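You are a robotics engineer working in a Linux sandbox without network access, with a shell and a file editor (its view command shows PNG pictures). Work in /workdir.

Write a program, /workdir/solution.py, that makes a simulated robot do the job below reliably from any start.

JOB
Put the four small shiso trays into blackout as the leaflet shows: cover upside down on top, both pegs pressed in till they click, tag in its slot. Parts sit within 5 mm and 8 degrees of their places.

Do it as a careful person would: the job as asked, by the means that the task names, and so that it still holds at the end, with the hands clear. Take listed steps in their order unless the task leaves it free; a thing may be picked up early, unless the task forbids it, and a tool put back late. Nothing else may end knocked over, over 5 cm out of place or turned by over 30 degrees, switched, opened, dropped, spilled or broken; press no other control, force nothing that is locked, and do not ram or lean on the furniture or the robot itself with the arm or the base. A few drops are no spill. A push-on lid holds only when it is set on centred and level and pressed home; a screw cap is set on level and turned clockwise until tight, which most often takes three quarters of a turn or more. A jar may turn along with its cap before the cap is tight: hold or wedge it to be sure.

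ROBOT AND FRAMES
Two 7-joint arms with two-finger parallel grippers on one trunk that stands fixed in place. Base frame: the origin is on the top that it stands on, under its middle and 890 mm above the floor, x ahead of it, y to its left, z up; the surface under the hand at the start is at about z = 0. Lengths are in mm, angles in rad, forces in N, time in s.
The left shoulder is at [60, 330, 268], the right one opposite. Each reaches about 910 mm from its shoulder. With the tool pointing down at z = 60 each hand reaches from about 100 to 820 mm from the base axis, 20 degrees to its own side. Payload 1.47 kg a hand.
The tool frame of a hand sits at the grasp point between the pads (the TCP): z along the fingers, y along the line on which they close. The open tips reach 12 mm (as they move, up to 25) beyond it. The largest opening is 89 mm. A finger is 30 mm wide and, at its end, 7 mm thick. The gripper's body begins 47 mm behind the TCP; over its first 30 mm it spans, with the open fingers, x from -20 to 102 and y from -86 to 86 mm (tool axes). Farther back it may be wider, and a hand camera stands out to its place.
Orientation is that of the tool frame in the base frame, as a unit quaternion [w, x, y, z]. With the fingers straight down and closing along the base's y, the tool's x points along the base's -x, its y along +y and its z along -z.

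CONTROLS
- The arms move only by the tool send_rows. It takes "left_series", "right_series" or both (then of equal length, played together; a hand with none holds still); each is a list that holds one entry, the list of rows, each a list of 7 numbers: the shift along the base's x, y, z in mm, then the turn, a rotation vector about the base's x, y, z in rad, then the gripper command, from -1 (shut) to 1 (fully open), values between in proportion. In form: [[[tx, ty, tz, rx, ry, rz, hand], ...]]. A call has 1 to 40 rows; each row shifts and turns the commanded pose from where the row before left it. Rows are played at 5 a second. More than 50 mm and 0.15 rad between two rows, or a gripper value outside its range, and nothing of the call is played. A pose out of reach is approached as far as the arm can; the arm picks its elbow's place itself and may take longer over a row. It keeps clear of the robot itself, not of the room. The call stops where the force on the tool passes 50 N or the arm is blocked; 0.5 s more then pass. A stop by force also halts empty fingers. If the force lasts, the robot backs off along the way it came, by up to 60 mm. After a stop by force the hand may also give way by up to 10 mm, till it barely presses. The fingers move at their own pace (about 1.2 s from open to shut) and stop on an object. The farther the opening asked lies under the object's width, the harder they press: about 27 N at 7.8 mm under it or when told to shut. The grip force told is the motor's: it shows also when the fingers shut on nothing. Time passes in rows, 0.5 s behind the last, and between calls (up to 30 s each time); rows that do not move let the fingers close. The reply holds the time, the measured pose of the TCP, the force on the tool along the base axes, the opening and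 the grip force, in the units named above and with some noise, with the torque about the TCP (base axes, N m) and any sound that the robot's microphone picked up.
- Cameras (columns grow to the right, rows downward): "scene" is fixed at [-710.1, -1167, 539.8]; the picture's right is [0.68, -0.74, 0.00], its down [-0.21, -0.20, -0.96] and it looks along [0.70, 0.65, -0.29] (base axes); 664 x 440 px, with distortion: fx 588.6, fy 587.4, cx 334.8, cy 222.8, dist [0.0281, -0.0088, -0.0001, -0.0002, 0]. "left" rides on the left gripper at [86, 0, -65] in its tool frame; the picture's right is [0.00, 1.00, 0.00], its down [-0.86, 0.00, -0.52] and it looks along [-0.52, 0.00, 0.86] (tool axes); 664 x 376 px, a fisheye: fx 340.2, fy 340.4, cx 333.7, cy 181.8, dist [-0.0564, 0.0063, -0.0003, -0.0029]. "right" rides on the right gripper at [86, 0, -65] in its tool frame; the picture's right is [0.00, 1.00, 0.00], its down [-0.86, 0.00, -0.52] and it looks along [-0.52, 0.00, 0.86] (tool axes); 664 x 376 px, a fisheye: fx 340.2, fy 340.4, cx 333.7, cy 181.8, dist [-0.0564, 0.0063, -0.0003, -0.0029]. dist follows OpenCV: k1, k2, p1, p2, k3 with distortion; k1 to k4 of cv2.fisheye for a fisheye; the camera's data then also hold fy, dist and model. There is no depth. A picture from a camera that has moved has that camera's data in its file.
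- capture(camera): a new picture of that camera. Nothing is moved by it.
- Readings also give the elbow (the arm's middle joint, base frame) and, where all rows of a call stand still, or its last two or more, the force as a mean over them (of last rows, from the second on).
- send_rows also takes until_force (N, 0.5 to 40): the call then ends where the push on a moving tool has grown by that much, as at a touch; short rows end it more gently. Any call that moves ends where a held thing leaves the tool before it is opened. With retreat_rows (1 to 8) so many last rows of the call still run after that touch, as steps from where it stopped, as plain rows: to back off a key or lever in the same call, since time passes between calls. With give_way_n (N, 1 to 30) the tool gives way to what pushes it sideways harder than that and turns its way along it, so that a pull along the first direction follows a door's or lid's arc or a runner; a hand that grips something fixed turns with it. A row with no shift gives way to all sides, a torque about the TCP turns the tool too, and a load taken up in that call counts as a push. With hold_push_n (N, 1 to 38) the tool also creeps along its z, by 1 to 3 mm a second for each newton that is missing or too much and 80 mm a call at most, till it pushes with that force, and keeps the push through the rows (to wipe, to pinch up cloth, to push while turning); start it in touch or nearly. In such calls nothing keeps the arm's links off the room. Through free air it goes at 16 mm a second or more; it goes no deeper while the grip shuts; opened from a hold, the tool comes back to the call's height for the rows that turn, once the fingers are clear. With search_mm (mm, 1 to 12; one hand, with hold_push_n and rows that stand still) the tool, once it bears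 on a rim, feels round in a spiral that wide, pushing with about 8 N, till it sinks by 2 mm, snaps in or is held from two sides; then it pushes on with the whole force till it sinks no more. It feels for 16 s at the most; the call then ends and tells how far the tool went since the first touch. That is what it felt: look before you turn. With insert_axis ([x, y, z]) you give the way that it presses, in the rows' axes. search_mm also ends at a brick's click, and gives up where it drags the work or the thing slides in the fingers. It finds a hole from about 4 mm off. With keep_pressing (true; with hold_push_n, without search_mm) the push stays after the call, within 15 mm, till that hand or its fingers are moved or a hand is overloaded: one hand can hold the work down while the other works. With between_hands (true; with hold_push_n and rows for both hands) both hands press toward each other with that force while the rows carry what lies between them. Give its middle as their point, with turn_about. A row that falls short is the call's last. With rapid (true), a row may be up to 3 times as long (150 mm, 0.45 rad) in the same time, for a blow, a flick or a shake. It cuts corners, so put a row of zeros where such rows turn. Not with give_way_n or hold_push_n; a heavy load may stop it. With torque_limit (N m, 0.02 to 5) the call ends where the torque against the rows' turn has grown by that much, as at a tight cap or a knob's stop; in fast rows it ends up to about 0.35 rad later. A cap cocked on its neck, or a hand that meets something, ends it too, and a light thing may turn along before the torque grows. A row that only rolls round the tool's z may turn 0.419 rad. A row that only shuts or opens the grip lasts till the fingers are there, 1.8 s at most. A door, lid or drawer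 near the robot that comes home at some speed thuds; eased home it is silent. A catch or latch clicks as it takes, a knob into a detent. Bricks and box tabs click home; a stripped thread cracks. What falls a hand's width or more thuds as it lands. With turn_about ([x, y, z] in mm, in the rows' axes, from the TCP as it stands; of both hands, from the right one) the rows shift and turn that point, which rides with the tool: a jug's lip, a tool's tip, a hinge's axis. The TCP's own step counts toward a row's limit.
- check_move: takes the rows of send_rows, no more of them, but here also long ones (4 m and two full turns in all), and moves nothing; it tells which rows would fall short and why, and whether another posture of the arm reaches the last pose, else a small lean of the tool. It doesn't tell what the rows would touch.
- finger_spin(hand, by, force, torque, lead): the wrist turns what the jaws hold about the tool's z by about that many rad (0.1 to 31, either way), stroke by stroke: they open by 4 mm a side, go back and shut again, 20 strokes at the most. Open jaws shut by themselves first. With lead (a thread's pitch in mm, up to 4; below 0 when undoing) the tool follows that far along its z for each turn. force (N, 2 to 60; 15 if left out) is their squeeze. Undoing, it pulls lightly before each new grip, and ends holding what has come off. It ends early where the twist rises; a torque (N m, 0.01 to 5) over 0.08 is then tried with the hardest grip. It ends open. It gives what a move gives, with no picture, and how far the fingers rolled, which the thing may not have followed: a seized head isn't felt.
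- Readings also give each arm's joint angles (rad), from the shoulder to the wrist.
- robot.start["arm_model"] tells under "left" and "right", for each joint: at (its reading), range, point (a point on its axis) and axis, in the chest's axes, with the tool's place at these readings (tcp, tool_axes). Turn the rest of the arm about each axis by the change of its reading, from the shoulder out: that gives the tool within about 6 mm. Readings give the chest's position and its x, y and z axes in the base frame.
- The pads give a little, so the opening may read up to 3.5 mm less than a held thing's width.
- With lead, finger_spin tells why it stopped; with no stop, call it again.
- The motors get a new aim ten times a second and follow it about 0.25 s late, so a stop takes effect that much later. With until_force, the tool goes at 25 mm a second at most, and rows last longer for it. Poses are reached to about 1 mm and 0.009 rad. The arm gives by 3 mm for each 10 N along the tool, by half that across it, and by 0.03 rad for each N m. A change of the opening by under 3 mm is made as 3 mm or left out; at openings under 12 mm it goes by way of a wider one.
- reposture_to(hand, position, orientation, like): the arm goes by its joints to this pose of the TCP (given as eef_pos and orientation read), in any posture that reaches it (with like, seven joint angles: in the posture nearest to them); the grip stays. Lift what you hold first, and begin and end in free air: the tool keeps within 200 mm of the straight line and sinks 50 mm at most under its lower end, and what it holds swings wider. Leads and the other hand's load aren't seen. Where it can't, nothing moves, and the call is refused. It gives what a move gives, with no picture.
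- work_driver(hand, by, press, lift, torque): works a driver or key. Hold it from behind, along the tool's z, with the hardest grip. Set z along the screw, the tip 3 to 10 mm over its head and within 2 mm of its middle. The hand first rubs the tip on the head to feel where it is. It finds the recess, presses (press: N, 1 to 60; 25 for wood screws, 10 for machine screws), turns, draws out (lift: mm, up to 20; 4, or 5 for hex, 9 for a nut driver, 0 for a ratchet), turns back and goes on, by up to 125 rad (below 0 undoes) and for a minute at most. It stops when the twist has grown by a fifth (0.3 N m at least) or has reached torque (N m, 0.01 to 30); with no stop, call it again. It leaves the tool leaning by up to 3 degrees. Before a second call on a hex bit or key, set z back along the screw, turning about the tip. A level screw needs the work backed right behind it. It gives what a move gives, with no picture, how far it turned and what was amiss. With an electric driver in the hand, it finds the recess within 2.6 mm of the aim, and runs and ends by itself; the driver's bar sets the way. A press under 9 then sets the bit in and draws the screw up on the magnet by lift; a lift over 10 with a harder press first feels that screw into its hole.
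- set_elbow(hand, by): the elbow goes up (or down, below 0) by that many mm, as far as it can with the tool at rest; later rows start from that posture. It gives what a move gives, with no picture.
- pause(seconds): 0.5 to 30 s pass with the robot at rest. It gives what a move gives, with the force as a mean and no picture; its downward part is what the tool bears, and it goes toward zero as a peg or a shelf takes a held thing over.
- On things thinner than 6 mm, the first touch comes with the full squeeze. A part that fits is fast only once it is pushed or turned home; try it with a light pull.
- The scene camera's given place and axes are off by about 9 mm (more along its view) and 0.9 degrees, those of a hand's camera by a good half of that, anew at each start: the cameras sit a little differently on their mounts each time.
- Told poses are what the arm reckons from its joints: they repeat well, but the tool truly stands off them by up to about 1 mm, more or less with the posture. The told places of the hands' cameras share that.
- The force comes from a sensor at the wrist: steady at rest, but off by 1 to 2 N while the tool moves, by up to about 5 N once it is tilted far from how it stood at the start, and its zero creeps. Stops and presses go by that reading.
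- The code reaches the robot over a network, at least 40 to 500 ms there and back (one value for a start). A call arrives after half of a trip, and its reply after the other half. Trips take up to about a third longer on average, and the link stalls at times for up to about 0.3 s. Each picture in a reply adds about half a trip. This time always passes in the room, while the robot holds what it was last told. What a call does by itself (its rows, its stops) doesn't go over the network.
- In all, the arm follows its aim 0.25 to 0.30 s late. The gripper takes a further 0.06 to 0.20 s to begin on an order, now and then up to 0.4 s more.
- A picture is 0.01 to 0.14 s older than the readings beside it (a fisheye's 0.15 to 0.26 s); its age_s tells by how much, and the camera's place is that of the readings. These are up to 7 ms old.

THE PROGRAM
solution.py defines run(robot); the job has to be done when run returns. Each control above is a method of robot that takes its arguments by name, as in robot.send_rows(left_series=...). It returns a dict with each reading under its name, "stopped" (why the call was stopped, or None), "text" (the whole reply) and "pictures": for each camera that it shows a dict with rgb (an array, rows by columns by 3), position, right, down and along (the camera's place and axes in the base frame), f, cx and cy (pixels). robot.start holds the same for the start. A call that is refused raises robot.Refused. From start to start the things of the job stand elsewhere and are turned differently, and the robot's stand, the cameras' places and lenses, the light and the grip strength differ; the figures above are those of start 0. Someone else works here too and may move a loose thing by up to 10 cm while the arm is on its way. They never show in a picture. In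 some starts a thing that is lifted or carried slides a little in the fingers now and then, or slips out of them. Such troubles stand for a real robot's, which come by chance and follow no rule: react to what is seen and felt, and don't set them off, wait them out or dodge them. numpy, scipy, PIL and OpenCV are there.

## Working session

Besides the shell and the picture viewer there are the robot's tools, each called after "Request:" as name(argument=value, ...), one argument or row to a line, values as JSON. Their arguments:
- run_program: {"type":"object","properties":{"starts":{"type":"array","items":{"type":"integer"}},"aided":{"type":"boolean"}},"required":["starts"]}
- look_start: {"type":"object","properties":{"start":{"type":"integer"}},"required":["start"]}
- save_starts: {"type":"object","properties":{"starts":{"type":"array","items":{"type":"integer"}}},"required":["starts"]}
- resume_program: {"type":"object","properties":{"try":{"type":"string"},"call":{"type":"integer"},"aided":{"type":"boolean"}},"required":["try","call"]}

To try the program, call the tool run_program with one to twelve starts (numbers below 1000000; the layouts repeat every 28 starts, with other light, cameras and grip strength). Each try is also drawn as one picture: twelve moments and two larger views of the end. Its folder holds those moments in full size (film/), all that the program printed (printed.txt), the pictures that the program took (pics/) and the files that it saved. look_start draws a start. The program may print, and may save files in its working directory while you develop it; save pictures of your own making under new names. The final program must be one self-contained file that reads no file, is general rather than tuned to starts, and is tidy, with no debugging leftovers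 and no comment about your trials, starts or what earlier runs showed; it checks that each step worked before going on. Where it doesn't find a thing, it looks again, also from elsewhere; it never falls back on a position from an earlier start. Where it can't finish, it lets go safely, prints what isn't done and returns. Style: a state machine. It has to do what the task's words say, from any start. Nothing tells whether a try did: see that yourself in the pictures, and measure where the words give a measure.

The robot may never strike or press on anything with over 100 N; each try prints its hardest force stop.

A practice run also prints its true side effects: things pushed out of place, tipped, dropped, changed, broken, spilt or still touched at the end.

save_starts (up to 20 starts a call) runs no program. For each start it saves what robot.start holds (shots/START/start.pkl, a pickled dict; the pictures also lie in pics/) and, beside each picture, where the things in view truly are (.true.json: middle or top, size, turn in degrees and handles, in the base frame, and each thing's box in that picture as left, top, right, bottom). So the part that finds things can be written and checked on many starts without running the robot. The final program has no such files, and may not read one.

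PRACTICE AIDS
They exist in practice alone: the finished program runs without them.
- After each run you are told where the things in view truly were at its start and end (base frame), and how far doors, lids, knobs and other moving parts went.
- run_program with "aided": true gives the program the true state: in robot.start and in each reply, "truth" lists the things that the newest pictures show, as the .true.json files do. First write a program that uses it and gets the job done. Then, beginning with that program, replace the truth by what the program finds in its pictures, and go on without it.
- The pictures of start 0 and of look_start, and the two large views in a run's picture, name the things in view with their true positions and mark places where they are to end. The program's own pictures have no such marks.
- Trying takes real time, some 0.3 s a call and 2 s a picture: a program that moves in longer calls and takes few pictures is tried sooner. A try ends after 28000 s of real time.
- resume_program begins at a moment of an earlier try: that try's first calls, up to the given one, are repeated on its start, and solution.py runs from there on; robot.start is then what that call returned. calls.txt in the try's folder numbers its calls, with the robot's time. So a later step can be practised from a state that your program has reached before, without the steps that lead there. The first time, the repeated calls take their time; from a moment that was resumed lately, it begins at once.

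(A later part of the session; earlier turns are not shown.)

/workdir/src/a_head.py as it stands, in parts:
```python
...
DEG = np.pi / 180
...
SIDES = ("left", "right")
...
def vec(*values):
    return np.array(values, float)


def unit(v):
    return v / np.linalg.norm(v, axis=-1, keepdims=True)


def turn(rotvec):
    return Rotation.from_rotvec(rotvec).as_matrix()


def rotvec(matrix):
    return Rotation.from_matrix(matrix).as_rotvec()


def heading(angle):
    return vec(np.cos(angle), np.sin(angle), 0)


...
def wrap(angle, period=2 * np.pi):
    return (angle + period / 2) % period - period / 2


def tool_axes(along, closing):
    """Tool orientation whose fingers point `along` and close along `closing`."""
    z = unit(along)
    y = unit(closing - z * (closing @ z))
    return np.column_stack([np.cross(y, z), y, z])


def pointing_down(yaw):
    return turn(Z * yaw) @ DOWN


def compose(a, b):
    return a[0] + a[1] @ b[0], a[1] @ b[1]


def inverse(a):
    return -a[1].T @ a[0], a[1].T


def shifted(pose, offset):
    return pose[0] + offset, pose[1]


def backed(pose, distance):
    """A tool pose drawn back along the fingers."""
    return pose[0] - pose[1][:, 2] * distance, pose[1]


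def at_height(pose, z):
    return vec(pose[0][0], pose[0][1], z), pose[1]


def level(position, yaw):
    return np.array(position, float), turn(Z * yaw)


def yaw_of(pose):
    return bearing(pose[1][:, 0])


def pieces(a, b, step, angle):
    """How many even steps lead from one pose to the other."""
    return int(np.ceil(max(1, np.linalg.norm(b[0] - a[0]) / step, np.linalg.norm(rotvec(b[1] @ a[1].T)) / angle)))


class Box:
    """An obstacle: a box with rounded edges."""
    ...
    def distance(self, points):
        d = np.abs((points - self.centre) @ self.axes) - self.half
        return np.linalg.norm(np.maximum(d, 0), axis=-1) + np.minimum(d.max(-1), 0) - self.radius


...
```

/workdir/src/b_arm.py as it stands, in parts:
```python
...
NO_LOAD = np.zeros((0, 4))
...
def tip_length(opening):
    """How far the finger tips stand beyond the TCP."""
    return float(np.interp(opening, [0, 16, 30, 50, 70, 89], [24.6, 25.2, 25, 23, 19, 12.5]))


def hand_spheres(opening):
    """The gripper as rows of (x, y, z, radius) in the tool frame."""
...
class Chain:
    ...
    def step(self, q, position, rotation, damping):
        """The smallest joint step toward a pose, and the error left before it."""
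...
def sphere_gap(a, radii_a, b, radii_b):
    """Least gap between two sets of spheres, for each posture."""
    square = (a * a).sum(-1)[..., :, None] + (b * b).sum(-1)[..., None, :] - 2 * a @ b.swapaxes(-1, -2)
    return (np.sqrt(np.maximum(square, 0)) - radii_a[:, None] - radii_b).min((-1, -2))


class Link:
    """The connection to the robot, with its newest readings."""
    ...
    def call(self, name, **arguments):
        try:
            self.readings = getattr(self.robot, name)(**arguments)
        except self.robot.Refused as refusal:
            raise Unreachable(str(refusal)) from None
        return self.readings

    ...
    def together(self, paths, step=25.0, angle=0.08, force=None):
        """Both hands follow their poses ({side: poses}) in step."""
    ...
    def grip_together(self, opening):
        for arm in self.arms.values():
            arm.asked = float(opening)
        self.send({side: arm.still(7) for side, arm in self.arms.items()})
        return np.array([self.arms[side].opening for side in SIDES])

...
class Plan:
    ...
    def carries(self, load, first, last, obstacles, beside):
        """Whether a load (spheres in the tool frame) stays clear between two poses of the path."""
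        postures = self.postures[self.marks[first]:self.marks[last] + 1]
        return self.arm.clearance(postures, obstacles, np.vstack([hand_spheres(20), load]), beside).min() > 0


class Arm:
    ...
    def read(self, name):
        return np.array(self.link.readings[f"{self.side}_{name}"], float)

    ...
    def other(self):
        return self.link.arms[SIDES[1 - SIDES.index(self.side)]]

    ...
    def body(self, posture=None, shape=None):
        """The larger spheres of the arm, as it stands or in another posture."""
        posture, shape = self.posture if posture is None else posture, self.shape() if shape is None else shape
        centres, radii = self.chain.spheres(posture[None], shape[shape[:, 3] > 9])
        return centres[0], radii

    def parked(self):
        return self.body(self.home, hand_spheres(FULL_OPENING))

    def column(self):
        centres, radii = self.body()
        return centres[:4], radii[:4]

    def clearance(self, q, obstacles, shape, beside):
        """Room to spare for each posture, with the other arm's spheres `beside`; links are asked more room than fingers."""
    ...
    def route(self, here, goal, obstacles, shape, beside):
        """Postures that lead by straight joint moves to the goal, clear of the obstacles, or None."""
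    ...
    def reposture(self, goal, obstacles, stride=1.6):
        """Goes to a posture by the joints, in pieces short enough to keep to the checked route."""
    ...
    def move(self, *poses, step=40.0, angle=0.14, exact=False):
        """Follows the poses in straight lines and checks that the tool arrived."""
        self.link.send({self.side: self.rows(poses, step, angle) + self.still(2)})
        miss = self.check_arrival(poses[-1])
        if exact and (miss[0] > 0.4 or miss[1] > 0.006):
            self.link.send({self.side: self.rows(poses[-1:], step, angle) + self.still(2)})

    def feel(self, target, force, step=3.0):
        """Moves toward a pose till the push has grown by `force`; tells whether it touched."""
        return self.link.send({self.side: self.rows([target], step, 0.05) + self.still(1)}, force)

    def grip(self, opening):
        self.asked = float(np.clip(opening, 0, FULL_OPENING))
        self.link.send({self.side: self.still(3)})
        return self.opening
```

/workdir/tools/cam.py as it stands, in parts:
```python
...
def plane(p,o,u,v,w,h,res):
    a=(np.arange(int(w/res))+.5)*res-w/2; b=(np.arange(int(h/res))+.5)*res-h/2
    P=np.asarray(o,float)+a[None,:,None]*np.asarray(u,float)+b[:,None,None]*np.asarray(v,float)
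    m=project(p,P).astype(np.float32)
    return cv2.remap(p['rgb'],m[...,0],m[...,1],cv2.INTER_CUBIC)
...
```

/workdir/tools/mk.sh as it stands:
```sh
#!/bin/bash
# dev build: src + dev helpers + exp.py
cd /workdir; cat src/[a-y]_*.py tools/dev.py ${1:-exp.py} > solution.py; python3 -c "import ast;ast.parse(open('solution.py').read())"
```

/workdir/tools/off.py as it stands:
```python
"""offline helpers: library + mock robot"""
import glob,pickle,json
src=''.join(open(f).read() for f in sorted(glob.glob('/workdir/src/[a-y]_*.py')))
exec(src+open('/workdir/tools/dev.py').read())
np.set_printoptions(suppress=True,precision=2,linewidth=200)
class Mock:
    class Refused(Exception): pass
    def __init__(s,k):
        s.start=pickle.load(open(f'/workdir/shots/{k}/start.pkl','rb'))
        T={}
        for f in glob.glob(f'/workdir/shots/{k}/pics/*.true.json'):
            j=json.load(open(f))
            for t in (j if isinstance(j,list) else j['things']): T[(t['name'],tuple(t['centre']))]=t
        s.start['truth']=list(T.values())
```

View /workdir/view/m.png

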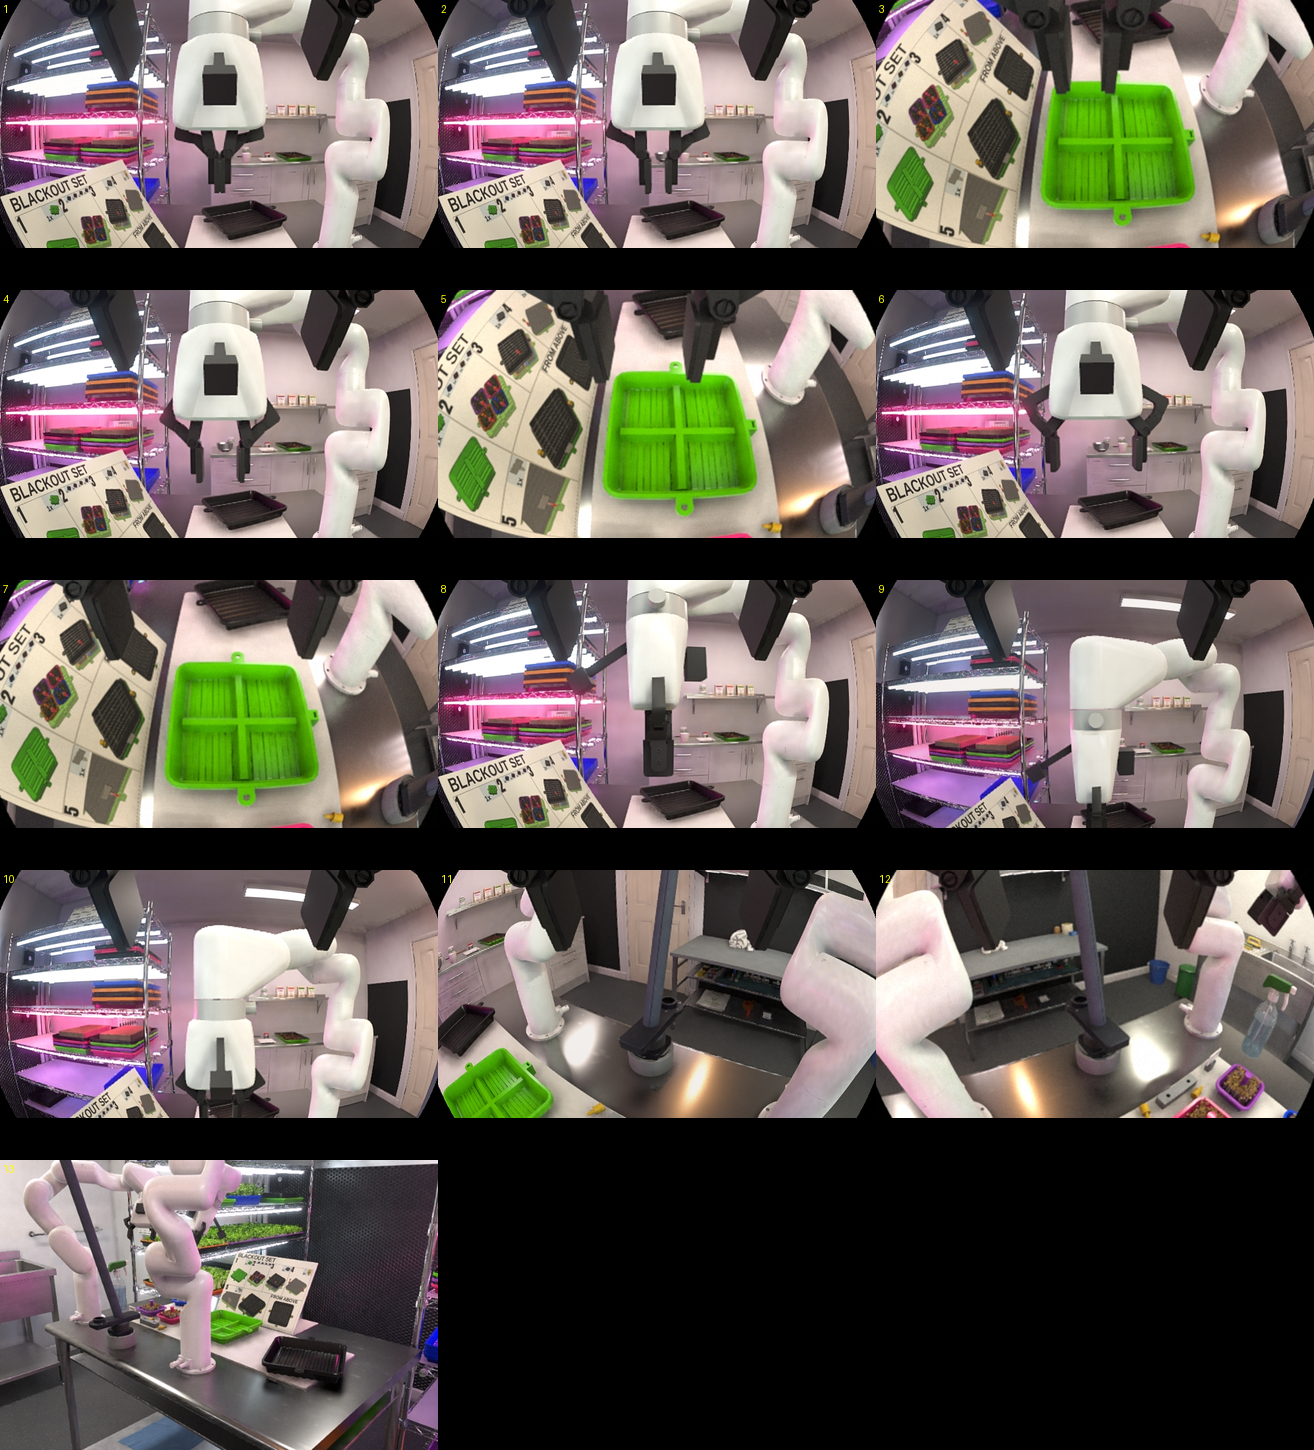

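```bash
cd /workdir && cat > src/c_parts.py <<'E'


# ---------------------------------------------------------------- the parts
# Watering tray ("tray") and cover: origin in the middle of the rim plane, z out of the open side,
# ears along y; the tray's slot lies toward +x. Small tray ("pot"): origin under its middle.
# Peg: origin under the head, z toward the head's top. Tag: origin at the stem's end, x across the plate.

BOARD_TOP = 8.0
TRAY_DEPTH, EAR_END, EAR_WIDTH, EAR_THICK, HOLE, SLOT = 40.0, 147.0, 25.5, 6.0, 134.0, 131.0
SEATS = {"orange": (57, -57), "blue": (57, 57), "purple": (-57, -57), "pink": (-57, 57)}
SEAT_DEPTH = 37.0
KNOB_WIDTH, HEAD_WIDTH, HEAD_LENGTH, SHANK_LENGTH, STEM_LENGTH = 16.0, 18.0, 18.0, 18.0, 22.5
TURNED_OVER = (np.zeros(3), np.diag([-1.0, 1.0, -1.0]))

COVER_SPHERES = np.array([(x, y, -20, 22) for x in np.linspace(-98, 98, 6) for y in np.linspace(-98, 98, 6)]
                         + [(0, HOLE, -3, 13), (0, -HOLE, -3, 13)])
POT_SPHERES = np.array([(x, y, 20, 20) for x in (-35, 0, 35) for y in (-35, 0, 35)], float)
PEG_SPHERES = np.array([(0, 0, -12, 6.0)])
TAG_SPHERES = np.array([(0, 0, 5, 5), (0, -14, 36, 10), (0, 14, 36, 10)], float)


def placed(spheres, pose):
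    return np.column_stack([spheres[:, :3] @ pose[1].T + pose[0], spheres[:, 3]])


def spun(pose, angle):
    """The pose turned about its own z."""
    return pose[0], pose[1] @ turn(Z * angle)


def fingers_at(tip, along, closing, width):
    """The tool pose that has the finger tips at a point when they are `width` apart."""
    return tip - along * tip_length(width), tool_axes(along, closing)


def hook_grasp(offset, sign):
    """Slanting over the cover's wall, beside the ear at +y: the rim jams between the pads."""
    along = -unit(Y + Z)
    return fingers_at(vec(offset, 115, -2) + along * 20, along, Y * sign, 14)


def ear_grasp(end, tilt, sign, reach):
    """Across an ear from the closed side, the lowest finger corner `reach` past the rim plane."""
    out = Y * end
    along, across = Z * np.cos(tilt) - out * np.sin(tilt), out * np.cos(tilt) + Z * np.sin(tilt)
    corner = out * (134.5 if tilt > 0 else 123 - 14 * np.tan(tilt)) + Z * reach
    return fingers_at(corner + across * (-15 if tilt > 0 else 15), along, X * sign, EAR_WIDTH)


def knob_grasp(tilt, sign):
    along = -Z * np.cos(tilt) - X * np.sin(tilt)
    return fingers_at(Z * 56 + along * (8 - 10 * np.sin(tilt)), along, Y * sign, KNOB_WIDTH)


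def peg_grasp(tilt, sign):
    """Across the head with the wrist leaning toward +x; from 30 degrees on it clears a top under a lying peg."""
    along, across = -Z * np.cos(tilt) - X * np.sin(tilt), X * np.cos(tilt) - Z * np.sin(tilt)
    corner = [np.interp(tilt / DEG, [0, 30, 45], values) for values in ([-11, -7.7, -7.7], [0, 0, 0], [5, 10, 14])]
    return fingers_at(corner + across * 15, along, Y * sign, HEAD_WIDTH)


def peg_press(tilt, sign):
    """Shut fingers on the head's top."""
    along, across = -Z * np.cos(tilt) - X * np.sin(tilt), X * np.cos(tilt) - Z * np.sin(tilt)
    return fingers_at(Z * HEAD_LENGTH + (across * -15 if tilt else X * 3), along, Y * sign, 0)


def tag_grasp(tilt, sign):
    along = -Z * np.cos(tilt) - Y * np.sin(tilt)
    return fingers_at(Z * 44 + along * (9 - 8 * abs(np.sin(tilt))), along, X * sign, 3)


def leaning(spot, angle):
    """The cover, upside down at `spot`, with its +y ear raised about the end of the other one."""
    hinge = spot[0] - spot[1][:, 1] * EAR_END
    axes = turn(unit(np.cross(spot[1][:, 1], Z)) * angle) @ spot[1]
    return hinge + axes[:, 1] * EAR_END, axes


def stands(pose):
    return pose[1][2, 2] > 0.85


class Scene:
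    """Where things were last seen, and where they belong."""

    def __init__(self):
        self.board = self.tray = self.cover = self.tag = None
        self.pots, self.pegs, self.fixed = {}, [], []

    def floor(self, point, margin=0.0):
        """Height of the top under a point."""
        inside = np.abs((point - self.board[0]) @ self.board[1])[:2] < vec(160, 460) + margin
        return BOARD_TOP if inside.all() else 0.0

    def seat(self, colour):
        return compose(self.tray, level([*SEATS[colour], -SEAT_DEPTH], 0))

    def lid(self):
        return compose(self.tray, TURNED_OVER)

    def hole(self, end):
        """The pose of a peg that is home; its x points away from the tray."""
        return compose(self.tray, level([0, end * HOLE, EAR_THICK], end * 90 * DEG))

    def slot(self):
        return compose(self.tray, level([SLOT, 0, -STEM_LENGTH], 0))

    def obstacles(self, *without):
        """Boxes for all things but the named ones: "tray", "cover", "tag", a colour or a peg's number."""
        shapes = [("board", self.board, [((0, 0, -4), (320, 920, 8), 0)]), ("tag", self.tag, [((0, 0, 36), (4, 46, 28), 0)])]
        for name, pose in (("tray", self.tray), ("cover", self.cover)):
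            shapes.append((name, pose, [((0, 0, -6), (240, 240, 12), 3), ((0, 0, -20), (216, 216, 40), 6)]))
            shapes.append((name + " ears", pose, [((0, 0, -3), (25, 292, 6), 0)]))
        shapes += [(colour, pose, [((0, 0, 22), (107, 107, 44), 8), ((0, 0, 50), (18, 18, 26), 4)]) for colour, pose in self.pots.items()]
        shapes += [(k, pose, [((0, 0, 9), (18, 18, 18), 5), ((0, 0, -9), (8, 8, 18), 3)]) for k, pose in enumerate(self.pegs)]
        return self.fixed + [Box(pose[0] + pose[1] @ centre, size, pose[1], radius)
                             for name, pose, boxes in shapes if pose is not None and name not in without
                             for centre, size, radius in boxes]
E
cat > src/f_plans.py <<'E'


# ---------------------------------------------------------------- planning the steps
# The choice of each option is a function that gives its path for the scene as last seen.

EARS = ("tray ears", "cover ears")
CARRY_HEIGHT = 100.0
HANDOVER_LEAN = 62 * DEG


def option(path_of, penalty, *arguments):
    def choice():
        return path_of(*arguments)
    return choice, choice(), penalty


def pick_and_place(start, goal, grasp, lift, detour=0.0):
    """Tool poses: ready, grasp, lifted, on the way, over the goal, at the goal, withdrawn."""
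    first, last = compose(start, grasp), compose(goal, grasp)
    up, over = (shifted(tool, Z * max(lift - part[0][2], 45)) for tool, part in ((first, start), (last, goal)))
    middle = (up[0] + over[0]) / 2 + X * detour, turn(rotvec(over[1] @ up[1].T) / 2) @ up[1]
    return [shifted(first, Z * 65), first, up, middle, over, last, shifted(last, Z * 65)]


def cheapest(plans, count=6):
    return list(itertools.islice(plans, count))


class Planner:
    """Finds clear paths for each step."""

    def __init__(self, link, scene):
        self.link, self.scene = link, scene
        self.arms = list(link.arms.values())

    def either_arm(self, options, obstacles, opening, guesses=8):
        return sorted((p for arm in self.arms for p in arm.plans(options, obstacles, opening, guesses=guesses)), key=lambda p: p.cost)

    def transfers(self, options, part, spheres, obstacles, opening):
        """The best ways to carry a part along paths from `pick_and_place`."""
        return cheapest(p for p in self.either_arm(options, obstacles, opening)
                        if p.carries(placed(spheres, compose(inverse(p.path[1]), part)), 2, 4, obstacles, p.arm.other.parked()))

    def pot(self, colour):
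        scene = self.scene

        def path(azimuth, tilt, sign, quarter, detour):
            grasp = compose(level([0, 0, 0], azimuth), knob_grasp(tilt, sign))
            return pick_and_place(scene.pots[colour], spun(scene.seat(colour), quarter), grasp, CARRY_HEIGHT, detour)

        twist = yaw_of(scene.pots[colour]) - yaw_of(scene.tray)
        quarters = [q for q in np.arange(4) * 90 * DEG if abs(wrap(q - twist)) < 130 * DEG]
        for tilts, detours in (([0], [0]), ([0, 25 * DEG], [0, 110])):
            options = [option(path, tilt + detour / 400 + 0.2 * abs(wrap(quarter - twist)), azimuth, tilt, sign, quarter, detour)
                       for azimuth in np.arange(0, 360, 30) * DEG for tilt in tilts for sign in ((1, -1) if tilt else (1,))
                       for quarter in quarters for detour in detours]
            plans = self.transfers(options, scene.pots[colour], POT_SPHERES, scene.obstacles(colour), 44)
            if plans and plans[0].cost < 1.6:
                break
        return plans

    def pair(self, paths, obstacles):
        """Plans for both arms, the cheapest pair that keeps apart; `paths` maps each side to its options."""
        plans = [arm.plans(paths[arm.side], obstacles, 42, arm.other.column(), guesses=20)[:30] for arm in self.arms]
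        shape = hand_spheres(42)
        bodies = [[p.arm.chain.spheres(p.postures[::2], shape[shape[:, 3] > 9]) for p in some] for some in plans]
        best = None
        for (a, body_a), (b, body_b) in itertools.product(zip(plans[0], bodies[0]), zip(plans[1], bodies[1])):
            if best is None or a.cost + b.cost < best[0]:
                gap = sphere_gap(*body_a, *body_b).min()
                cost = a.cost + b.cost + max(0, 60 - gap) / 20
                if gap > 20 and (best is None or cost < best[0]):
                    best = cost, a, b
        return best

    def cover(self, start_of, goal_of):
        """Both hands take the upturned cover by its ears and set it down: (cost, left plan, right plan) or None."""
        obstacles = self.scene.obstacles(*EARS, "cover")
        found = []
        for end, half in itertools.product((1, -1), (0, np.pi)):
            start, goal = start_of(), spun(goal_of(), half)
            if abs(wrap(yaw_of(goal) - yaw_of(start))) > 125 * DEG:
                continue
            count = pieces(start, goal, 28, 0.1)

            def path(ear, tilt, sign, half=half, count=count):
                first, last = start_of(), spun(goal_of(), half)
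                spin, grasp = rotvec(last[1] @ first[1].T), ear_grasp(ear, tilt, sign, -0.9)
                way = [at_height((first[0] + (last[0] - first[0]) * f, turn(spin * f) @ first[1]), CARRY_HEIGHT)
                       for f in np.linspace(0, 1, count + 1)]
                return [compose(pose, grasp) for pose in [shifted(first, Z * 60), first, *way, last, shifted(last, Z * 60)]]

            way = [compose(tool, inverse(ear_grasp(1, 0, 1, -0.9))) for tool in path(1, 0, 1)[2:-2]]
            spheres = np.vstack([placed(COVER_SPHERES, pose) for pose in way])
            if any((box.distance(spheres[:, :3]) < spheres[:, 3] + 5).any() for box in obstacles):
                continue
            found.append(self.pair({side: [option(path, penalty, ear, tilt * DEG, sign) for sign in (1, -1)
                                           for tilt, penalty in ((0, 0), (-15, 0.6), (45, 1.5))]
                                    for side, ear in zip(SIDES, (end, -end))}, obstacles))
        return min(filter(None, found), key=lambda pair: pair[0], default=None)

    def spots(self, holder):
        """Free places on the board to lay the cover down toward the holding arm's side, best first."""
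        obstacles, spots = self.scene.obstacles("cover", "board"), []
        for x, y, skew in itertools.product(np.arange(300, 400, 15), np.arange(-420, 421, 20), (0, -15, 15, -30, 30)):
            spot = compose(level([x, y, BOARD_TOP], (90 - 90 * holder.outward + skew) * DEG), TURNED_OVER)
            if self.scene.floor(spot[0], -50) == BOARD_TOP:
                spheres = placed(COVER_SPHERES, spot)
                room = min((box.distance(spheres[:, :3]) - spheres[:, 3]).min() for box in obstacles)
                if room > 12:
                    spots.append((abs(y) / 300 + abs(x - 350) / 200 + abs(skew) / 100 + max(0, 30 - room) / 20, spot))
        apart = []
        for _, spot in sorted(spots, key=lambda s: s[0]):
            if all(pieces(spot, other, 25, 10 * DEG) > 1 for other in apart):
                apart.append(spot)
        return apart

    def turn_over(self):
        """Plans (lift, show, lay): one hand hooks the cover and leans it on an ear, the other lays it down."""
        scene, obstacles = self.scene, self.scene.obstacles("cover", "cover ears")
        grasps = list(itertools.product((70, -70), (1, -1)))

        def lift_path(half, grasp):
            tool = compose(spun(scene.cover, half), hook_grasp(*grasp))
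            return [backed(tool, 60), tool, shifted(tool, Z * 110)]

        found = []
        for holder in self.arms:
            loads = {grasp: placed(COVER_SPHERES, inverse(hook_grasp(*grasp))) for grasp in grasps}
            lifts = {grasp: cheapest((p for p in holder.plans([option(lift_path, 0, half, grasp) for half in (0, np.pi)],
                                                              obstacles, 36, guesses=30)
                                      if p.carries(loads[grasp], 2, 2, obstacles, holder.other.parked())), 10) for grasp in grasps}
            for spot in self.spots(holder)[:24] if any(lifts.values()) else []:
                if len(found) > 3:
                    break
                ways = filter(None, (self.handover(holder, spot, g, lifts[g], loads[g], obstacles) for g in grasps if lifts[g]))
                way = min(ways, key=lambda w: w[0], default=None)
                carry = way and self.cover(lambda: spot, scene.lid)
                if carry:
                    found.append((way[0] + carry[0], *way[1:]))
            if found:
                break
        return min(found, key=lambda f: f[0])[1:] if found else None

    def handover(self, holder, spot, grasp, lifts, load, obstacles):
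        """The cheapest (cost, lift, show, lay) for one hook grasp and one spot, or None."""
        taker, hook = holder.other, hook_grasp(*grasp)
        shown = compose(leaning(spot, HANDOVER_LEAN), hook)
        path = [shifted(compose(leaning(spot, 75 * DEG), hook), Z * 70), shown, backed(shown, 60)]
        shows = cheapest((p for p in holder.plans([(spot, path, 0)], obstacles, 36, guesses=30)
                          if p.carries(load, 0, 0, obstacles, taker.parked())), 10)
        options = []
        for sign in (1, -1):
            arc = [compose(leaning(spot, a), ear_grasp(1, 0, sign, 5)) for a in np.linspace(HANDOVER_LEAN, 1.3 * DEG, 9)]
            options.append((spot, [backed(arc[0], 60), *arc, shifted(arc[-1], Z * 80)], 0))
        lays = taker.plans(options, obstacles, 44, guesses=20)[:8] if shows else []
        ways = []
        for show, lay in itertools.product(shows, lays):
            beside = holder.body(show.postures[show.marks[1]], hand_spheres(36))
            links = beside[0][beside[1] > 30], beside[1][beside[1] > 30]
            if taker.clearance(lay.postures[:lay.marks[1] + 1], [], hand_spheres(44), links).min() > 5:
                ways += [(lift.cost + show.cost + lay.cost + 0.5 * np.linalg.norm(lift.exit - show.entry), lift, show, lay) for lift in lifts]
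        shape = np.vstack([hand_spheres(14), load])
        return next((way for way in sorted(ways, key=lambda w: w[0])[:4]
                     if holder.route(way[1].exit, way[2].entry, obstacles, shape, taker.parked())), None)

    def peg(self, number, end):
        """Ways to stand a peg in a hole."""
        scene = self.scene

        def path(azimuth, tilt, sign, swing):
            goal = shifted(spun(scene.hole(end), swing), Z * 4)
            return pick_and_place(spun(scene.pegs[number], azimuth), goal, peg_grasp(tilt, sign), 125)

        if stands(scene.pegs[number]):
            grips = [(azimuth * DEG, tilt * DEG, tilt / 30) for azimuth in range(0, 360, 30) for tilt in (0, 22, 45)]
        else:
            grips = [(0, 45 * DEG, 0), (0, 32 * DEG, 0)]
        options = [option(path, penalty + abs(swing) / 60, azimuth, tilt, sign, swing * DEG)
                   for azimuth, tilt, penalty in grips for sign in (1, -1) for swing in ((0, -25, 25, -50, 50) if tilt else (0,))]
        return self.transfers(options, scene.pegs[number], PEG_SPHERES, scene.obstacles(number, *EARS), 32)

    def press(self, number, end):
        scene = self.scene

        def path(azimuth, tilt, sign):
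            tool = compose(spun(scene.hole(end), azimuth), peg_press(tilt, sign))
            return [shifted(tool, Z * 60), tool]

        options = [option(path, tilt / 20, azimuth * DEG, tilt * DEG, sign)
                   for azimuth in range(-90, 91, 30) for tilt in (0, 20) for sign in (1, -1)]
        return cheapest(self.either_arm(options, scene.obstacles(number), 0))

    def tag(self):
        scene = self.scene

        def path(tilt, sign, half, detour):
            return pick_and_place(scene.tag, spun(scene.slot(), half), tag_grasp(tilt, sign), 105, detour)

        options = [option(path, abs(tilt) / 40 + detour / 400, tilt * DEG, sign, half, detour)
                   for tilt in (0, -20, 20, -40, 40) for sign in (1, -1) for half in (0, np.pi) for detour in (0, 110)]
        return self.transfers(options, scene.tag, TAG_SPHERES, scene.obstacles("tag"), 20)
E
cat > tools/dev.py <<'E'


# ---- dev helpers
import pickle, time
np.set_printoptions(suppress=True,precision=2,linewidth=200)
def truth(link,name):
    return [t for t in link.readings['truth'] if name in t['name'] and 'trigger' not in t['name']]
def tshow(link,*names):
    for n in names:
        for a in truth(link,n): print('   TRUE',a['name'],a['centre'],a['yaw'],a['tilt'],a['foot_top_z'])
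def show(arm,tag=''):
    r=arm.link.readings;h=arm.side
    snd=[l for l in r['text'].split('\n') if 'sound' in l or 'click' in l or 'thud' in l]
    print(tag,h,r['t'],r[h+'_eef_pos'],r['stopped'],'F',r[h+'_wrist_force'],'M',r[h+'_moment'],'w',r[h+'_gripper_width'],r[h+'_finger_force'],'q',np.round(r[h+'_joint angles'],2).tolist(),snd)
_n=[0]
def snap(link,cam,name=None):
    link.call('pause',seconds=.5)
    r=link.robot.capture(camera=cam); r['state']=link.readings; _n[0]+=1
    pickle.dump(r,open(f'cap_{name or _n[0]}.pkl','wb'))
    if 'truth' in r: link.readings=dict(link.readings,truth=r['truth'])
    return r
def true_pose(t,flipped=False):
    n,c,y=t['name'],np.array(t['centre'],float),t['yaw']*DEG
    if 'watering' in n: return level(c-heading(y-90*DEG)*9+Z*20,y-90*DEG)
    if 'cover' in n: return compose(level(c-Z*20,y-90*DEG),TURNED_OVER) if t['tilt']>90 or flipped else level(c+Z*20,y-90*DEG)
    if 'shiso' in n: return level([c[0],c[1],c[2]-31.5],y)
    if 'tag' in n: return level(c-Z*25,y-90*DEG)
    if 'board' in n: return level([c[0],c[1],8],y+90*DEG)
    if 'peg' in n:
        if t['tilt']<30: return level(c,y)
        a=heading(y); return c,np.column_stack([Z,np.cross(a,Z),a])
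def true_scene(link):
    s=Scene(); T=lambda n:truth(link,n)
    s.tray,s.cover,s.tag,s.board=[true_pose(T(n)[0]) for n in ('watering','cover','crop tag','board')]
    s.pegs=[true_pose(t) for t in T('rim peg')]
    s.pots=dict(zip(('pink','purple','orange','blue'),sorted([true_pose(t) for t in T('shiso')],key=lambda p:(p[0][0]>380,p[0][1]))))
    t=T('leaflet')[0]; b=T('bottle')[0]
    s.fixed=[Box(np.array(t['centre'])+[-48,0,0],[6,420,282],turn(Y*20*DEG)),Box(np.array(t['centre'])+[48,0,0],[100,420,265]),Box(b['centre'],b['size'],turn(Z*b['yaw']*DEG),20)]
    s.fixed+=[Box(compose(s.board,level([-138,285,10],0))[0],[24,100,22],s.board[1]),Box(compose(s.board,level([-138,400,13],0))[0],[18,30,26],s.board[1])]
    return s
def set_homes(link,obstacles):
    for arm in link.arms.values():
        p=arm.chain.base*[1,1,0]+heading(arm.outward*78*DEG)*330+Z*350
        arm.home=arm.plans([(0,[(p,pointing_down(a*DEG))],0) for a in range(0,360,45)],obstacles,89,arm.other.column())[0].entry
E
cat > /tmp/t3.py <<'E'
exec(open('/workdir/tools/off.py').read())
import sys
def c(ps): return f'{ps[0].arm.side[0]}{ps[0].cost:.1f}' if ps else 'NONE'
for k in map(int,sys.argv[1:]):
    t0=time.process_time()
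    link=Link(Mock(k)); s=true_scene(link); set_homes(link,s.obstacles()); P=Planner(link,s)
    for a in link.arms.values(): link.readings=dict(link.readings,**{a.side+'_joint angles':a.home})
    out=[]
    for col in SEATS:
        out.append(c(P.pot(col))); s.pots[col]=s.seat(col)
    t1=time.process_time()
    f=P.turn_over()
    out.append('flip '+(f'{f[0].arm.side[0]} {f[0].cost:.1f} {f[1].cost:.1f} {f[2].cost:.1f} d{np.abs(f[0].exit-f[1].entry).max():.1f} {f[1].choice[0][:2]} {yaw_of(f[1].choice)/DEG:.0f}' if f else 'NONE'))
    t2=time.process_time()
    if f:
        r=P.cover(lambda:f[1].choice,s.lid); out.append(f'carry {r[0]:.1f} {r[1].path[0][1][2,2]:.2f} {r[2].path[0][1][2,2]:.2f}')
    s.cover=s.lid()
    for n in (0,1):
        out.append(('S' if stands(s.pegs[n]) else 'L')+':'+'/'.join(c(P.peg(n,e)) for e in (1,-1)))
    s.pegs=[s.hole(1),s.hole(-1)]
    out.append('press '+c(P.press(0,1))+' '+c(P.press(1,-1))); out.append('tag '+c(P.tag()))
    print(k,*out,f't {t1-t0:.0f} {t2-t1:.0f} {time.process_time()-t2:.0f}',flush=True)
E
nproc; export OMP_NUM_THREADS=1 OPENBLAS_NUM_THREADS=1; seq 0 27 | xargs -P $(nproc) -n 1 python3 /tmp/t3.py 2>&1 | sort -n
```

```text
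2
0 l0.3 l0.8 r0.4 r0.4 flip r 1.0 0.9 1.0 d1.8 [390. 160.] -15 carry 2.2 -1.00 -1.00 L:NONE/NONE L:NONE/NONE press r0.6 r0.2 tag r4.1 t 2 10 1
1 l0.3 l0.8 r0.6 r0.4 flip r 0.9 0.5 1.0 d2.0 [390. 140.] -30 carry 2.8 -1.00 -1.00 L:NONE/NONE L:NONE/NONE press r0.4 r0.3 tag r3.1 t 2 10 1
2 l0.4 l0.5 l0.7 r0.4 flip r 0.9 0.6 1.4 d2.4 [390. 220.] -30 carry 2.5 -1.00 -1.00 S:r0.9/r0.4 L:NONE/NONE press r0.5 l0.3 tag r2.4 t 2 7 4
3 l0.3 l0.8 r0.7 r0.4 flip l 1.7 1.4 1.5 d1.4 [360. 140.] 180 carry 2.7 -1.00 -1.00 S:r0.8/r0.4 S:r0.8/r0.4 press r0.5 r0.2 tag r3.4 t 2 7 8
4 l0.4 l0.3 l0.6 r0.4 flip r 0.8 0.8 1.1 d1.5 [360. 240.] -0 carry 2.7 -1.00 -1.00 S:r0.7/r0.9 L:NONE/NONE press r0.3 l0.4 tag NONE t 2 11 4
5 r0.8 l0.4 l1.2 l0.4 flip l 1.6 0.6 1.5 d1.5 [375. 140.] 180 carry 2.7 -1.00 -1.00 S:r0.5/r1.4 L:NONE/NONE press l0.3 r1.0 tag r2.0 t 2 6 4
6 l0.4 l0.5 r1.1 l0.8 flip r 0.5 0.6 1.2 d1.6 [375. 220.] -15 carry 3.3 -1.00 -0.97 S:l2.1/r0.6 L:NONE/NONE press l0.4 r0.3 tag NONE t 2 14 4
7 l0.4 l1.1 l0.8 l0.9 flip r 0.6 1.1 1.5 d1.4 [360. 380.] -15 carry 2.5 -1.00 -1.00 S:l3.4/l2.8 L:NONE/NONE press r0.4 r0.3 tag l3.0 t 3 8 2
8 l0.3 l0.8 r0.5 r0.4 flip l 1.9 1.1 1.2 d1.8 [375. 120.] 180 carry 2.3 -1.00 -1.00 L:NONE/NONE L:NONE/NONE press r0.6 l0.3 tag l3.9 t 2 4 1
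9 l0.3 l0.6 r0.6 r0.4 flip r 1.0 0.8 1.1 d1.5 [360. 140.] -0 carry 2.6 -1.00 -1.00 S:r0.8/r0.4 L:NONE/NONE press r0.5 r0.3 tag r3.2 t 2 16 4
10 l0.3 l0.7 r0.5 r0.5 flip r 0.7 0.5 1.2 d2.3 [390. 140.] -30 carry 2.9 -1.00 -1.00 L:NONE/NONE L:NONE/NONE press r0.5 r0.3 tag r3.4 t 2 8 1
11 l0.3 l0.7 r0.5 r0.4 flip l 1.5 0.8 1.7 d1.6 [390. 140.] 180 carry 2.3 -1.00 -1.00 S:r0.8/r0.4 S:r0.8/r0.4 press r0.5 r0.3 tag r3.4 t 2 4 8
12 l0.3 l0.4 r1.2 l0.5 flip l 1.7 0.7 1.7 d1.9 [345. 160.] -165 carry 3.3 -1.00 -1.00 S:l2.6/r0.5 L:NONE/NONE press l0.4 r0.3 tag NONE t 2 11 4
13 l0.5 l0.6 l1.0 l0.3 flip r 0.6 0.7 1.3 d1.6 [375. 160.] -15 carry 3.1 -1.00 -1.00 S:r0.5/l1.3 L:NONE/NONE press r0.3 l0.4 tag r2.8 t 2 11 4
14 l0.3 l0.6 r0.7 r0.4 flip r 1.4 0.6 1.0 d2.1 [375. 200.] -15 carry 2.3 -1.00 -1.00 S:r0.7/r0.5 L:NONE/NONE press r0.4 r0.3 tag r2.4 t 2 11 4
15 l0.3 l0.6 r0.5 r0.4 flip r 0.6 0.6 1.1 d2.3 [390. 140.] -30 carry 2.8 -1.00 -1.00 S:r0.9/r0.4 L:NONE/NONE press r0.5 r0.2 tag r3.7 t 2 14 4
16 r0.5 l0.3 l1.3 l0.4 flip l 2.0 0.6 2.1 d2.4 [375. 160.] 180 carry 2.9 -1.00 -1.00 S:r0.5/r1.0 S:r0.4/r1.0 press r0.3 r0.6 tag r2.5 t 3 10 7
17 l1.0 l0.4 l1.2 l0.8 flip NONE L:NONE/NONE L:NONE/NONE press l0.3 l4.2 tag l2.9 t 3 1 0
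18 l0.4 l0.6 r1.3 l0.7 flip r 1.1 0.8 1.2 d1.4 [345. 160.] -0 carry 3.4 -1.00 -1.00 S:l2.1/r0.6 L:NONE/r4.2 press l0.4 r0.2 tag NONE t 2 13 4
19 l1.4 l0.8 l0.3 l1.0 flip NONE L:NONE/NONE S:l2.5/l1.5 press r0.3 l0.6 tag NONE t 2 1 2
20 l0.4 l0.3 l1.3 r0.4 flip r 0.5 0.7 1.0 d1.3 [390. 240.] -30 carry 2.3 -1.00 -1.00 S:r0.6/r0.5 L:NONE/NONE press r0.3 l0.3 tag NONE t 2 13 4
21 l0.3 l0.6 r0.5 r0.4 flip l 1.4 0.7 1.7 d1.7 [375. 160.] 180 carry 2.8 -1.00 -1.00 L:NONE/NONE L:NONE/NONE press r0.7 l0.3 tag r3.2 t 3 12 2
22 l0.3 l0.6 r1.0 r0.4 flip r 0.6 0.5 1.0 d2.4 [390. 140.] -30 carry 2.7 -1.00 -1.00 L:NONE/NONE L:NONE/NONE press r0.5 r0.3 tag r3.3 t 3 12 2
23 l0.4 l0.5 r1.2 r0.4 flip r 0.5 0.7 1.2 d1.8 [375. 240.] -15 carry 2.2 -1.00 -1.00 L:NONE/NONE L:NONE/NONE press r0.3 r0.3 tag NONE t 2 14 1
24 l0.3 l0.7 r0.5 r0.4 flip l 1.5 0.7 1.6 d1.4 [390. 140.] 180 carry 2.3 -1.00 -1.00 L:NONE/NONE L:NONE/NONE press r0.5 r0.3 tag r3.1 t 3 10 2
25 l1.6 l0.8 l0.3 l1.0 flip NONE S:l1.8/l1.3 S:l1.6/l1.3 press r0.3 l0.5 tag NONE t 2 1 4
26 l0.3 l0.4 r1.1 l0.5 flip r 0.9 0.8 1.1 d2.0 [360. 120.] -15 carry 2.7 -1.00 -1.00 L:NONE/NONE L:l1.8/r2.4 press l0.4 r0.2 tag r1.8 t 2 14 2
27 l0.3 l0.4 r0.9 r0.4 flip r 0.8 1.1 1.0 d1.6 [390. 220.] -15 carry 2.0 -1.00 -1.00 L:r3.6/r3.1 L:l3.9/r1.3 press r0.4 l0.3 tag r2.4 t 2 12 2
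```

```bash
cd /workdir && cat > exp.py <<'E'
def see(link,s,arm,name,tag=None):
    snap(link,arm.side,tag)
    def near(n,old,**k):
        c=[true_pose(t,**k) for t in truth(link,n)]
        return min(c,key=lambda p:np.linalg.norm(p[0]-old[0])) if c else old
    def branch(new,old,per):
        d=rotvec(new[1].T@old[1])[2]; return spun(new,np.round(d/per)*per)
    if name in SEATS: s.pots[name]=branch(near('shiso',s.pots[name]),s.pots[name],np.pi/2)
    elif name=='tray': s.tray=near('watering',s.tray)
    elif name=='cover': s.cover=branch(near('cover',s.cover,flipped=s.cover[1][2,2]<0),s.cover,np.pi)
    elif name=='tag': s.tag=branch(near('crop tag',s.tag),s.tag,np.pi)
def park(arm,s): arm.reposture(arm.home,s.obstacles())
def enter(p,s,opening,obs):
    if abs(p.arm.asked-opening)>3: p.arm.grip(opening)
    p.arm.reposture(p.entry,obs); p.arm.move(p.path[0])
def pots(link,s,P):
    for col in SEATS:
        p=P.pot(col)[0]; a=p.arm; park(a.other,s); enter(p,s,44,s.obstacles())
        see(link,s,a,col,col+'0'); path=p.choice()
        t=a.feel(path[1],6,step=5); show(a,f'down {t}'); a.grip(0); show(a,'grip')
        a.move(path[2],step=25); snap(link,a.side,col+'1'); show(a,'lift'); tshow(link,'shiso')
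        a.move(*path[3:5]); snap(link,a.side,col+'2'); show(a,'over')
        a.move(shifted(path[5],Z*32),step=20); t=a.feel(shifted(path[5],-Z*8),4,step=3); show(a,f'touch {t} {path[5][0]}')
        a.grip(44); a.move(path[6]); s.pots[col]=s.seat(col); see(link,s,a,col,col+'3'); tshow(link,'shiso','watering'); print('seat',s.seat(col)[0])
def flip(link,s,P):
    for a in link.arms.values(): park(a,s)
    lift,sh,lay=P.turn_over(); A,B=lift.arm,lay.arm; spot=sh.choice; obs=s.obstacles('cover','cover ears'); print(A.side,spot)
    enter(lift,s,36,s.obstacles()); see(link,s,A,'cover','c0'); path=lift.choice()
    t=A.feel(path[1],6,step=5); show(A,f'in {t}'); A.grip(0); show(A,'hook'); A.load=placed(COVER_SPHERES,compose(inverse(path[1]),s.cover))
    A.move(path[2],step=20); snap(link,A.side,'c1'); show(A,'lift'); tshow(link,'cover'); s.cover=None
    A.reposture(sh.entry,obs,stride=.8); A.move(sh.path[0]); snap(link,A.side,'c2'); show(A,'V'); tshow(link,'cover')
    A.move(shifted(sh.path[1],Z*2),step=15,angle=.06); snap(link,A.side,'c3'); show(A,'H'); tshow(link,'cover'); print('expect',compose(leaning(spot,HANDOVER_LEAN),level([0,0,-20],0))[0])
    enter(lay,s,44,obs); snap(link,B.side,'c4'); snap(link,'scene','c5')
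    t=B.feel(lay.path[1],4,step=5); show(B,f'in {t}'); snap(link,B.side,'c6'); B.grip(0); show(B,'pinch'); show(A,'A')
    A.grip(36); show(B,'alone'); A.move(sh.path[2],step=20); B.load=placed(COVER_SPHERES,inverse(ear_grasp(1,0,1 if (lay.path[1][1][:,1]@spot[1][:,0])>0 else -1,5))); A.load=NO_LOAD
    park(A,s); snap(link,B.side,'c7'); tshow(link,'cover')
    B.move(*lay.path[2:-1],step=20,angle=.08); show(B,'down'); snap(link,B.side,'c8'); tshow(link,'cover')
    B.grip(44); B.load=NO_LOAD; B.move(lay.path[-1]); s.cover=spot; see(link,s,B,'cover','c9'); tshow(link,'cover'); print('spot',spot[0])
def carry(link,s,P):
    for a in link.arms.values(): park(a,s)
    _,l,r=P.cover(lambda:s.cover,s.lid)
    for p in (l,r): enter(p,s,42,s.obstacles())
    see(link,s,l.arm,'cover','d0'); see(link,s,r.arm,'cover','d1'); pa={p.arm.side:p.choice() for p in (l,r)}
    seg=lambda a,b:{k:v[a:b] for k,v in pa.items()}
    link.together({k:[shifted(v[1],Z*15)] for k,v in pa.items()}); t=link.together(seg(1,2),step=3,force=5); show(l.arm,f'down {t}'); show(r.arm)
    print(link.grip_together(0)); show(l.arm,'pinch'); show(r.arm)
    link.together(seg(2,3),step=15); snap(link,'left','d2'); show(l.arm,'lift'); show(r.arm); tshow(link,'cover')
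    link.together(seg(3,-2)); snap(link,'left','d3'); snap(link,'right','d4'); show(l.arm,'over'); show(r.arm); tshow(link,'cover','watering')
    link.together({k:[shifted(v[-2],Z*10)] for k,v in pa.items()},step=12); snap(link,'left','d5'); snap(link,'right','d6')
    t=link.together({k:[shifted(v[-2],-Z*4)] for k,v in pa.items()},step=2,force=4); show(l.arm,f'touch {t} {pa["left"][-2][0]}'); show(r.arm)
    link.grip_together(42); link.together(seg(-1,None)); s.cover=s.lid(); see(link,s,l.arm,'cover','d7'); snap(link,'right','d8'); tshow(link,'cover','watering'); print('tray',s.tray[0])
def run(robot):
    link=Link(robot); s=true_scene(link); set_homes(link,s.obstacles()); P=Planner(link,s)
    pots(link,s,P); flip(link,s,P); carry(link,s,P)
    for a in link.arms.values(): park(a,s)
    snap(link,'scene','end')
E
bash tools/mk.sh
```

```text
(no output)
```

Request:
run_program(
  starts=[3],
  aided=true,
)

```text
start 3: the program crashed; ended at 177 s after 93 calls; force stops 0; side effects: none; picture: runs/011_start3/film.png
truly, at the start (base frame, mm): square watering tray middle [331.0, -180.0, 28.0], turned -90.0 degrees; small shiso tray middle [285.0, 215.0, 40.0], turned -76.0 degrees; small shiso tray middle [423.0, 55.0, 40.0], turned 0.0 degrees; small shiso tray middle [285.0, 55.0, 40.0], turned 91.0 degrees; small shiso tray middle [463.0, 320.0, 32.0], turned -106.0 degrees; square cover tray middle [276.0, -580.0, 28.0], turned 89.0 degrees; crop tag middle [187.0, 200.0, 37.0], turned -90.0 degrees; rim peg middle [187.0, 115.0, 29.0], turned -90.0 degrees; rim peg middle [187.0, 55.0, 29.0], turned -90.0 degrees; misting bottle trigger middle [269.0, 358.0, 184.0], turned to -0.0 degrees (shut 0.0, open 20.0); misting bottle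 middle [239.0, 363.0, 114.0], turned 170.0 degrees; tray work board middle [325.0, -200.0, 17.0], turned -90.0 degrees; blackout leaflet middle [600.0, -198.0, 133.0], turned -89.0 degrees
truly, at the end (base frame, mm): square watering tray middle [331.0, -180.0, 28.0], turned -90.0 degrees; small shiso tray middle [399.0, -123.0, 49.0], turned -88.0 degrees; small shiso tray middle [284.0, -124.0, 46.0], turned 0.0 degrees; small shiso tray middle [284.0, -236.0, 46.0], turned -90.0 degrees; square cover tray middle [273.0, -589.0, 28.0], turned 91.0 degrees; rim peg middle [187.0, 55.0, 29.0], turned -90.0 degrees; tray work board middle [325.0, -200.0, 17.0], turned -90.0 degrees
truly, parts that move: misting bottle trigger turns from 0 (shut) to 20 (open) degrees: -0 at the start, -0 to -0 on the way, -0 at the end
, -0.02, 0.33, 2.23, 0.0, 0.92, -0.02] []
   TRUE small shiso tray [399.0, -123.0, 49.0] -88.0 5 [13.0, 85.0]
   TRUE small shiso tray [284.0, -124.0, 46.0] 0.0 0 [14.0, 77.0]
   TRUE small shiso tray [285.0, 54.0, 131.0] 91.0 1 [99.0, 164.0]
   TRUE small shiso tray [284.0, -236.0, 46.0] -90.0 0 [14.0, 77.0]
over right 130.2 [396.9, -236.9, 173.2] None F [0.1, -0.2, -1.2] M [0.03, 0.01, -0.02] w 17.6 27.3 q [0.39, -0.34, -0.11, 2.54, -0.05, 0.94, -0.74] []
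touch True [ 397.  -237.    84.2] right 135.2 [396.5, -236.6, 90.5] stopped in row 11 (right hand): the force on the tool changed by as much as was asked; the commanded pose now lies on the row's line, as far along as the tool got F [-1.1, 1.0, -1.0] M [0.1, 0.0, -0.05] w 17.6 27.4 q [0.39, -0.16, -0.12, 2.66, -0.03, 0.64, -0.75] []
   TRUE small shiso tray [399.0, -123.0, 49.0] -88.0 5 [13.0, 85.0]
   TRUE small shiso tray [284.0, -124.0, 46.0] 0.0 0 [14.0, 77.0]
   TRUE small shiso tray [399.0, -236.0, 49.0] 89.0 5 [13.0, 85.0]
   TRUE small shiso tray [284.0, -236.0, 46.0] -90.0 0 [14.0, 77.0]
   TRUE square watering tray [331.0, -180.0, 28.0] -90.0 0 [8.0, 48.0]
seat [ 397. -237.   11.]
left (array([360., 140.,   8.]), array([[-1.,  0.,  0.],
       [ 0.,  1.,  0.],
       [ 0.,  0., -1.]]))
in False left 172.4 [207.8, -459.9, 50.6] None F [-0.3, 0.0, -0.5] M [-0.05, -0.04, 0.03] w 35.6 0.1 q [1.14, 1.1, 0.33, 1.28, -0.19, 0.04, 1.34] []
hook left 174.4 [207.8, -459.8, 50.3] None F [-0.2, -0.5, -0.7] M [0.03, 0.07, 0.08] w 13.5 28.6 q [1.14, 1.1, 0.33, 1.28, -0.18, 0.04, 1.34] []
Traceback (most recent call last):
  File "solution.py", line 907, in run
    pots(link,s,P); flip(link,s,P); carry(link,s,P)
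                    ~~~~^^^^^^^^^^
  File "solution.py", line 883, in flip
    A.move(path[2],step=20); snap(link,A.side,'c1'); show(A,'lift'); tshow(link,'cover'); s.cover=None
    ~~~~~~^^^^^^^^^^^^^^^^^
  File "solution.py", line 476, in move
    self.link.send({self.side: self.rows(poses, step, angle) + self.still(2)})
    ~~~~~~~~~~~~~~^^^^^^^^^^^^^^^^^^^^^^^^^^^^^^^^^^^^^^^^^^^^^^^^^^^^^^^^^^^^
  File "solution.py", line 259, in send
    raise Slipped(stopped)
<run_path>.Slipped: stopped in row 5 (left hand): the held thing left the tool; the commanded pose is now the measured one
```

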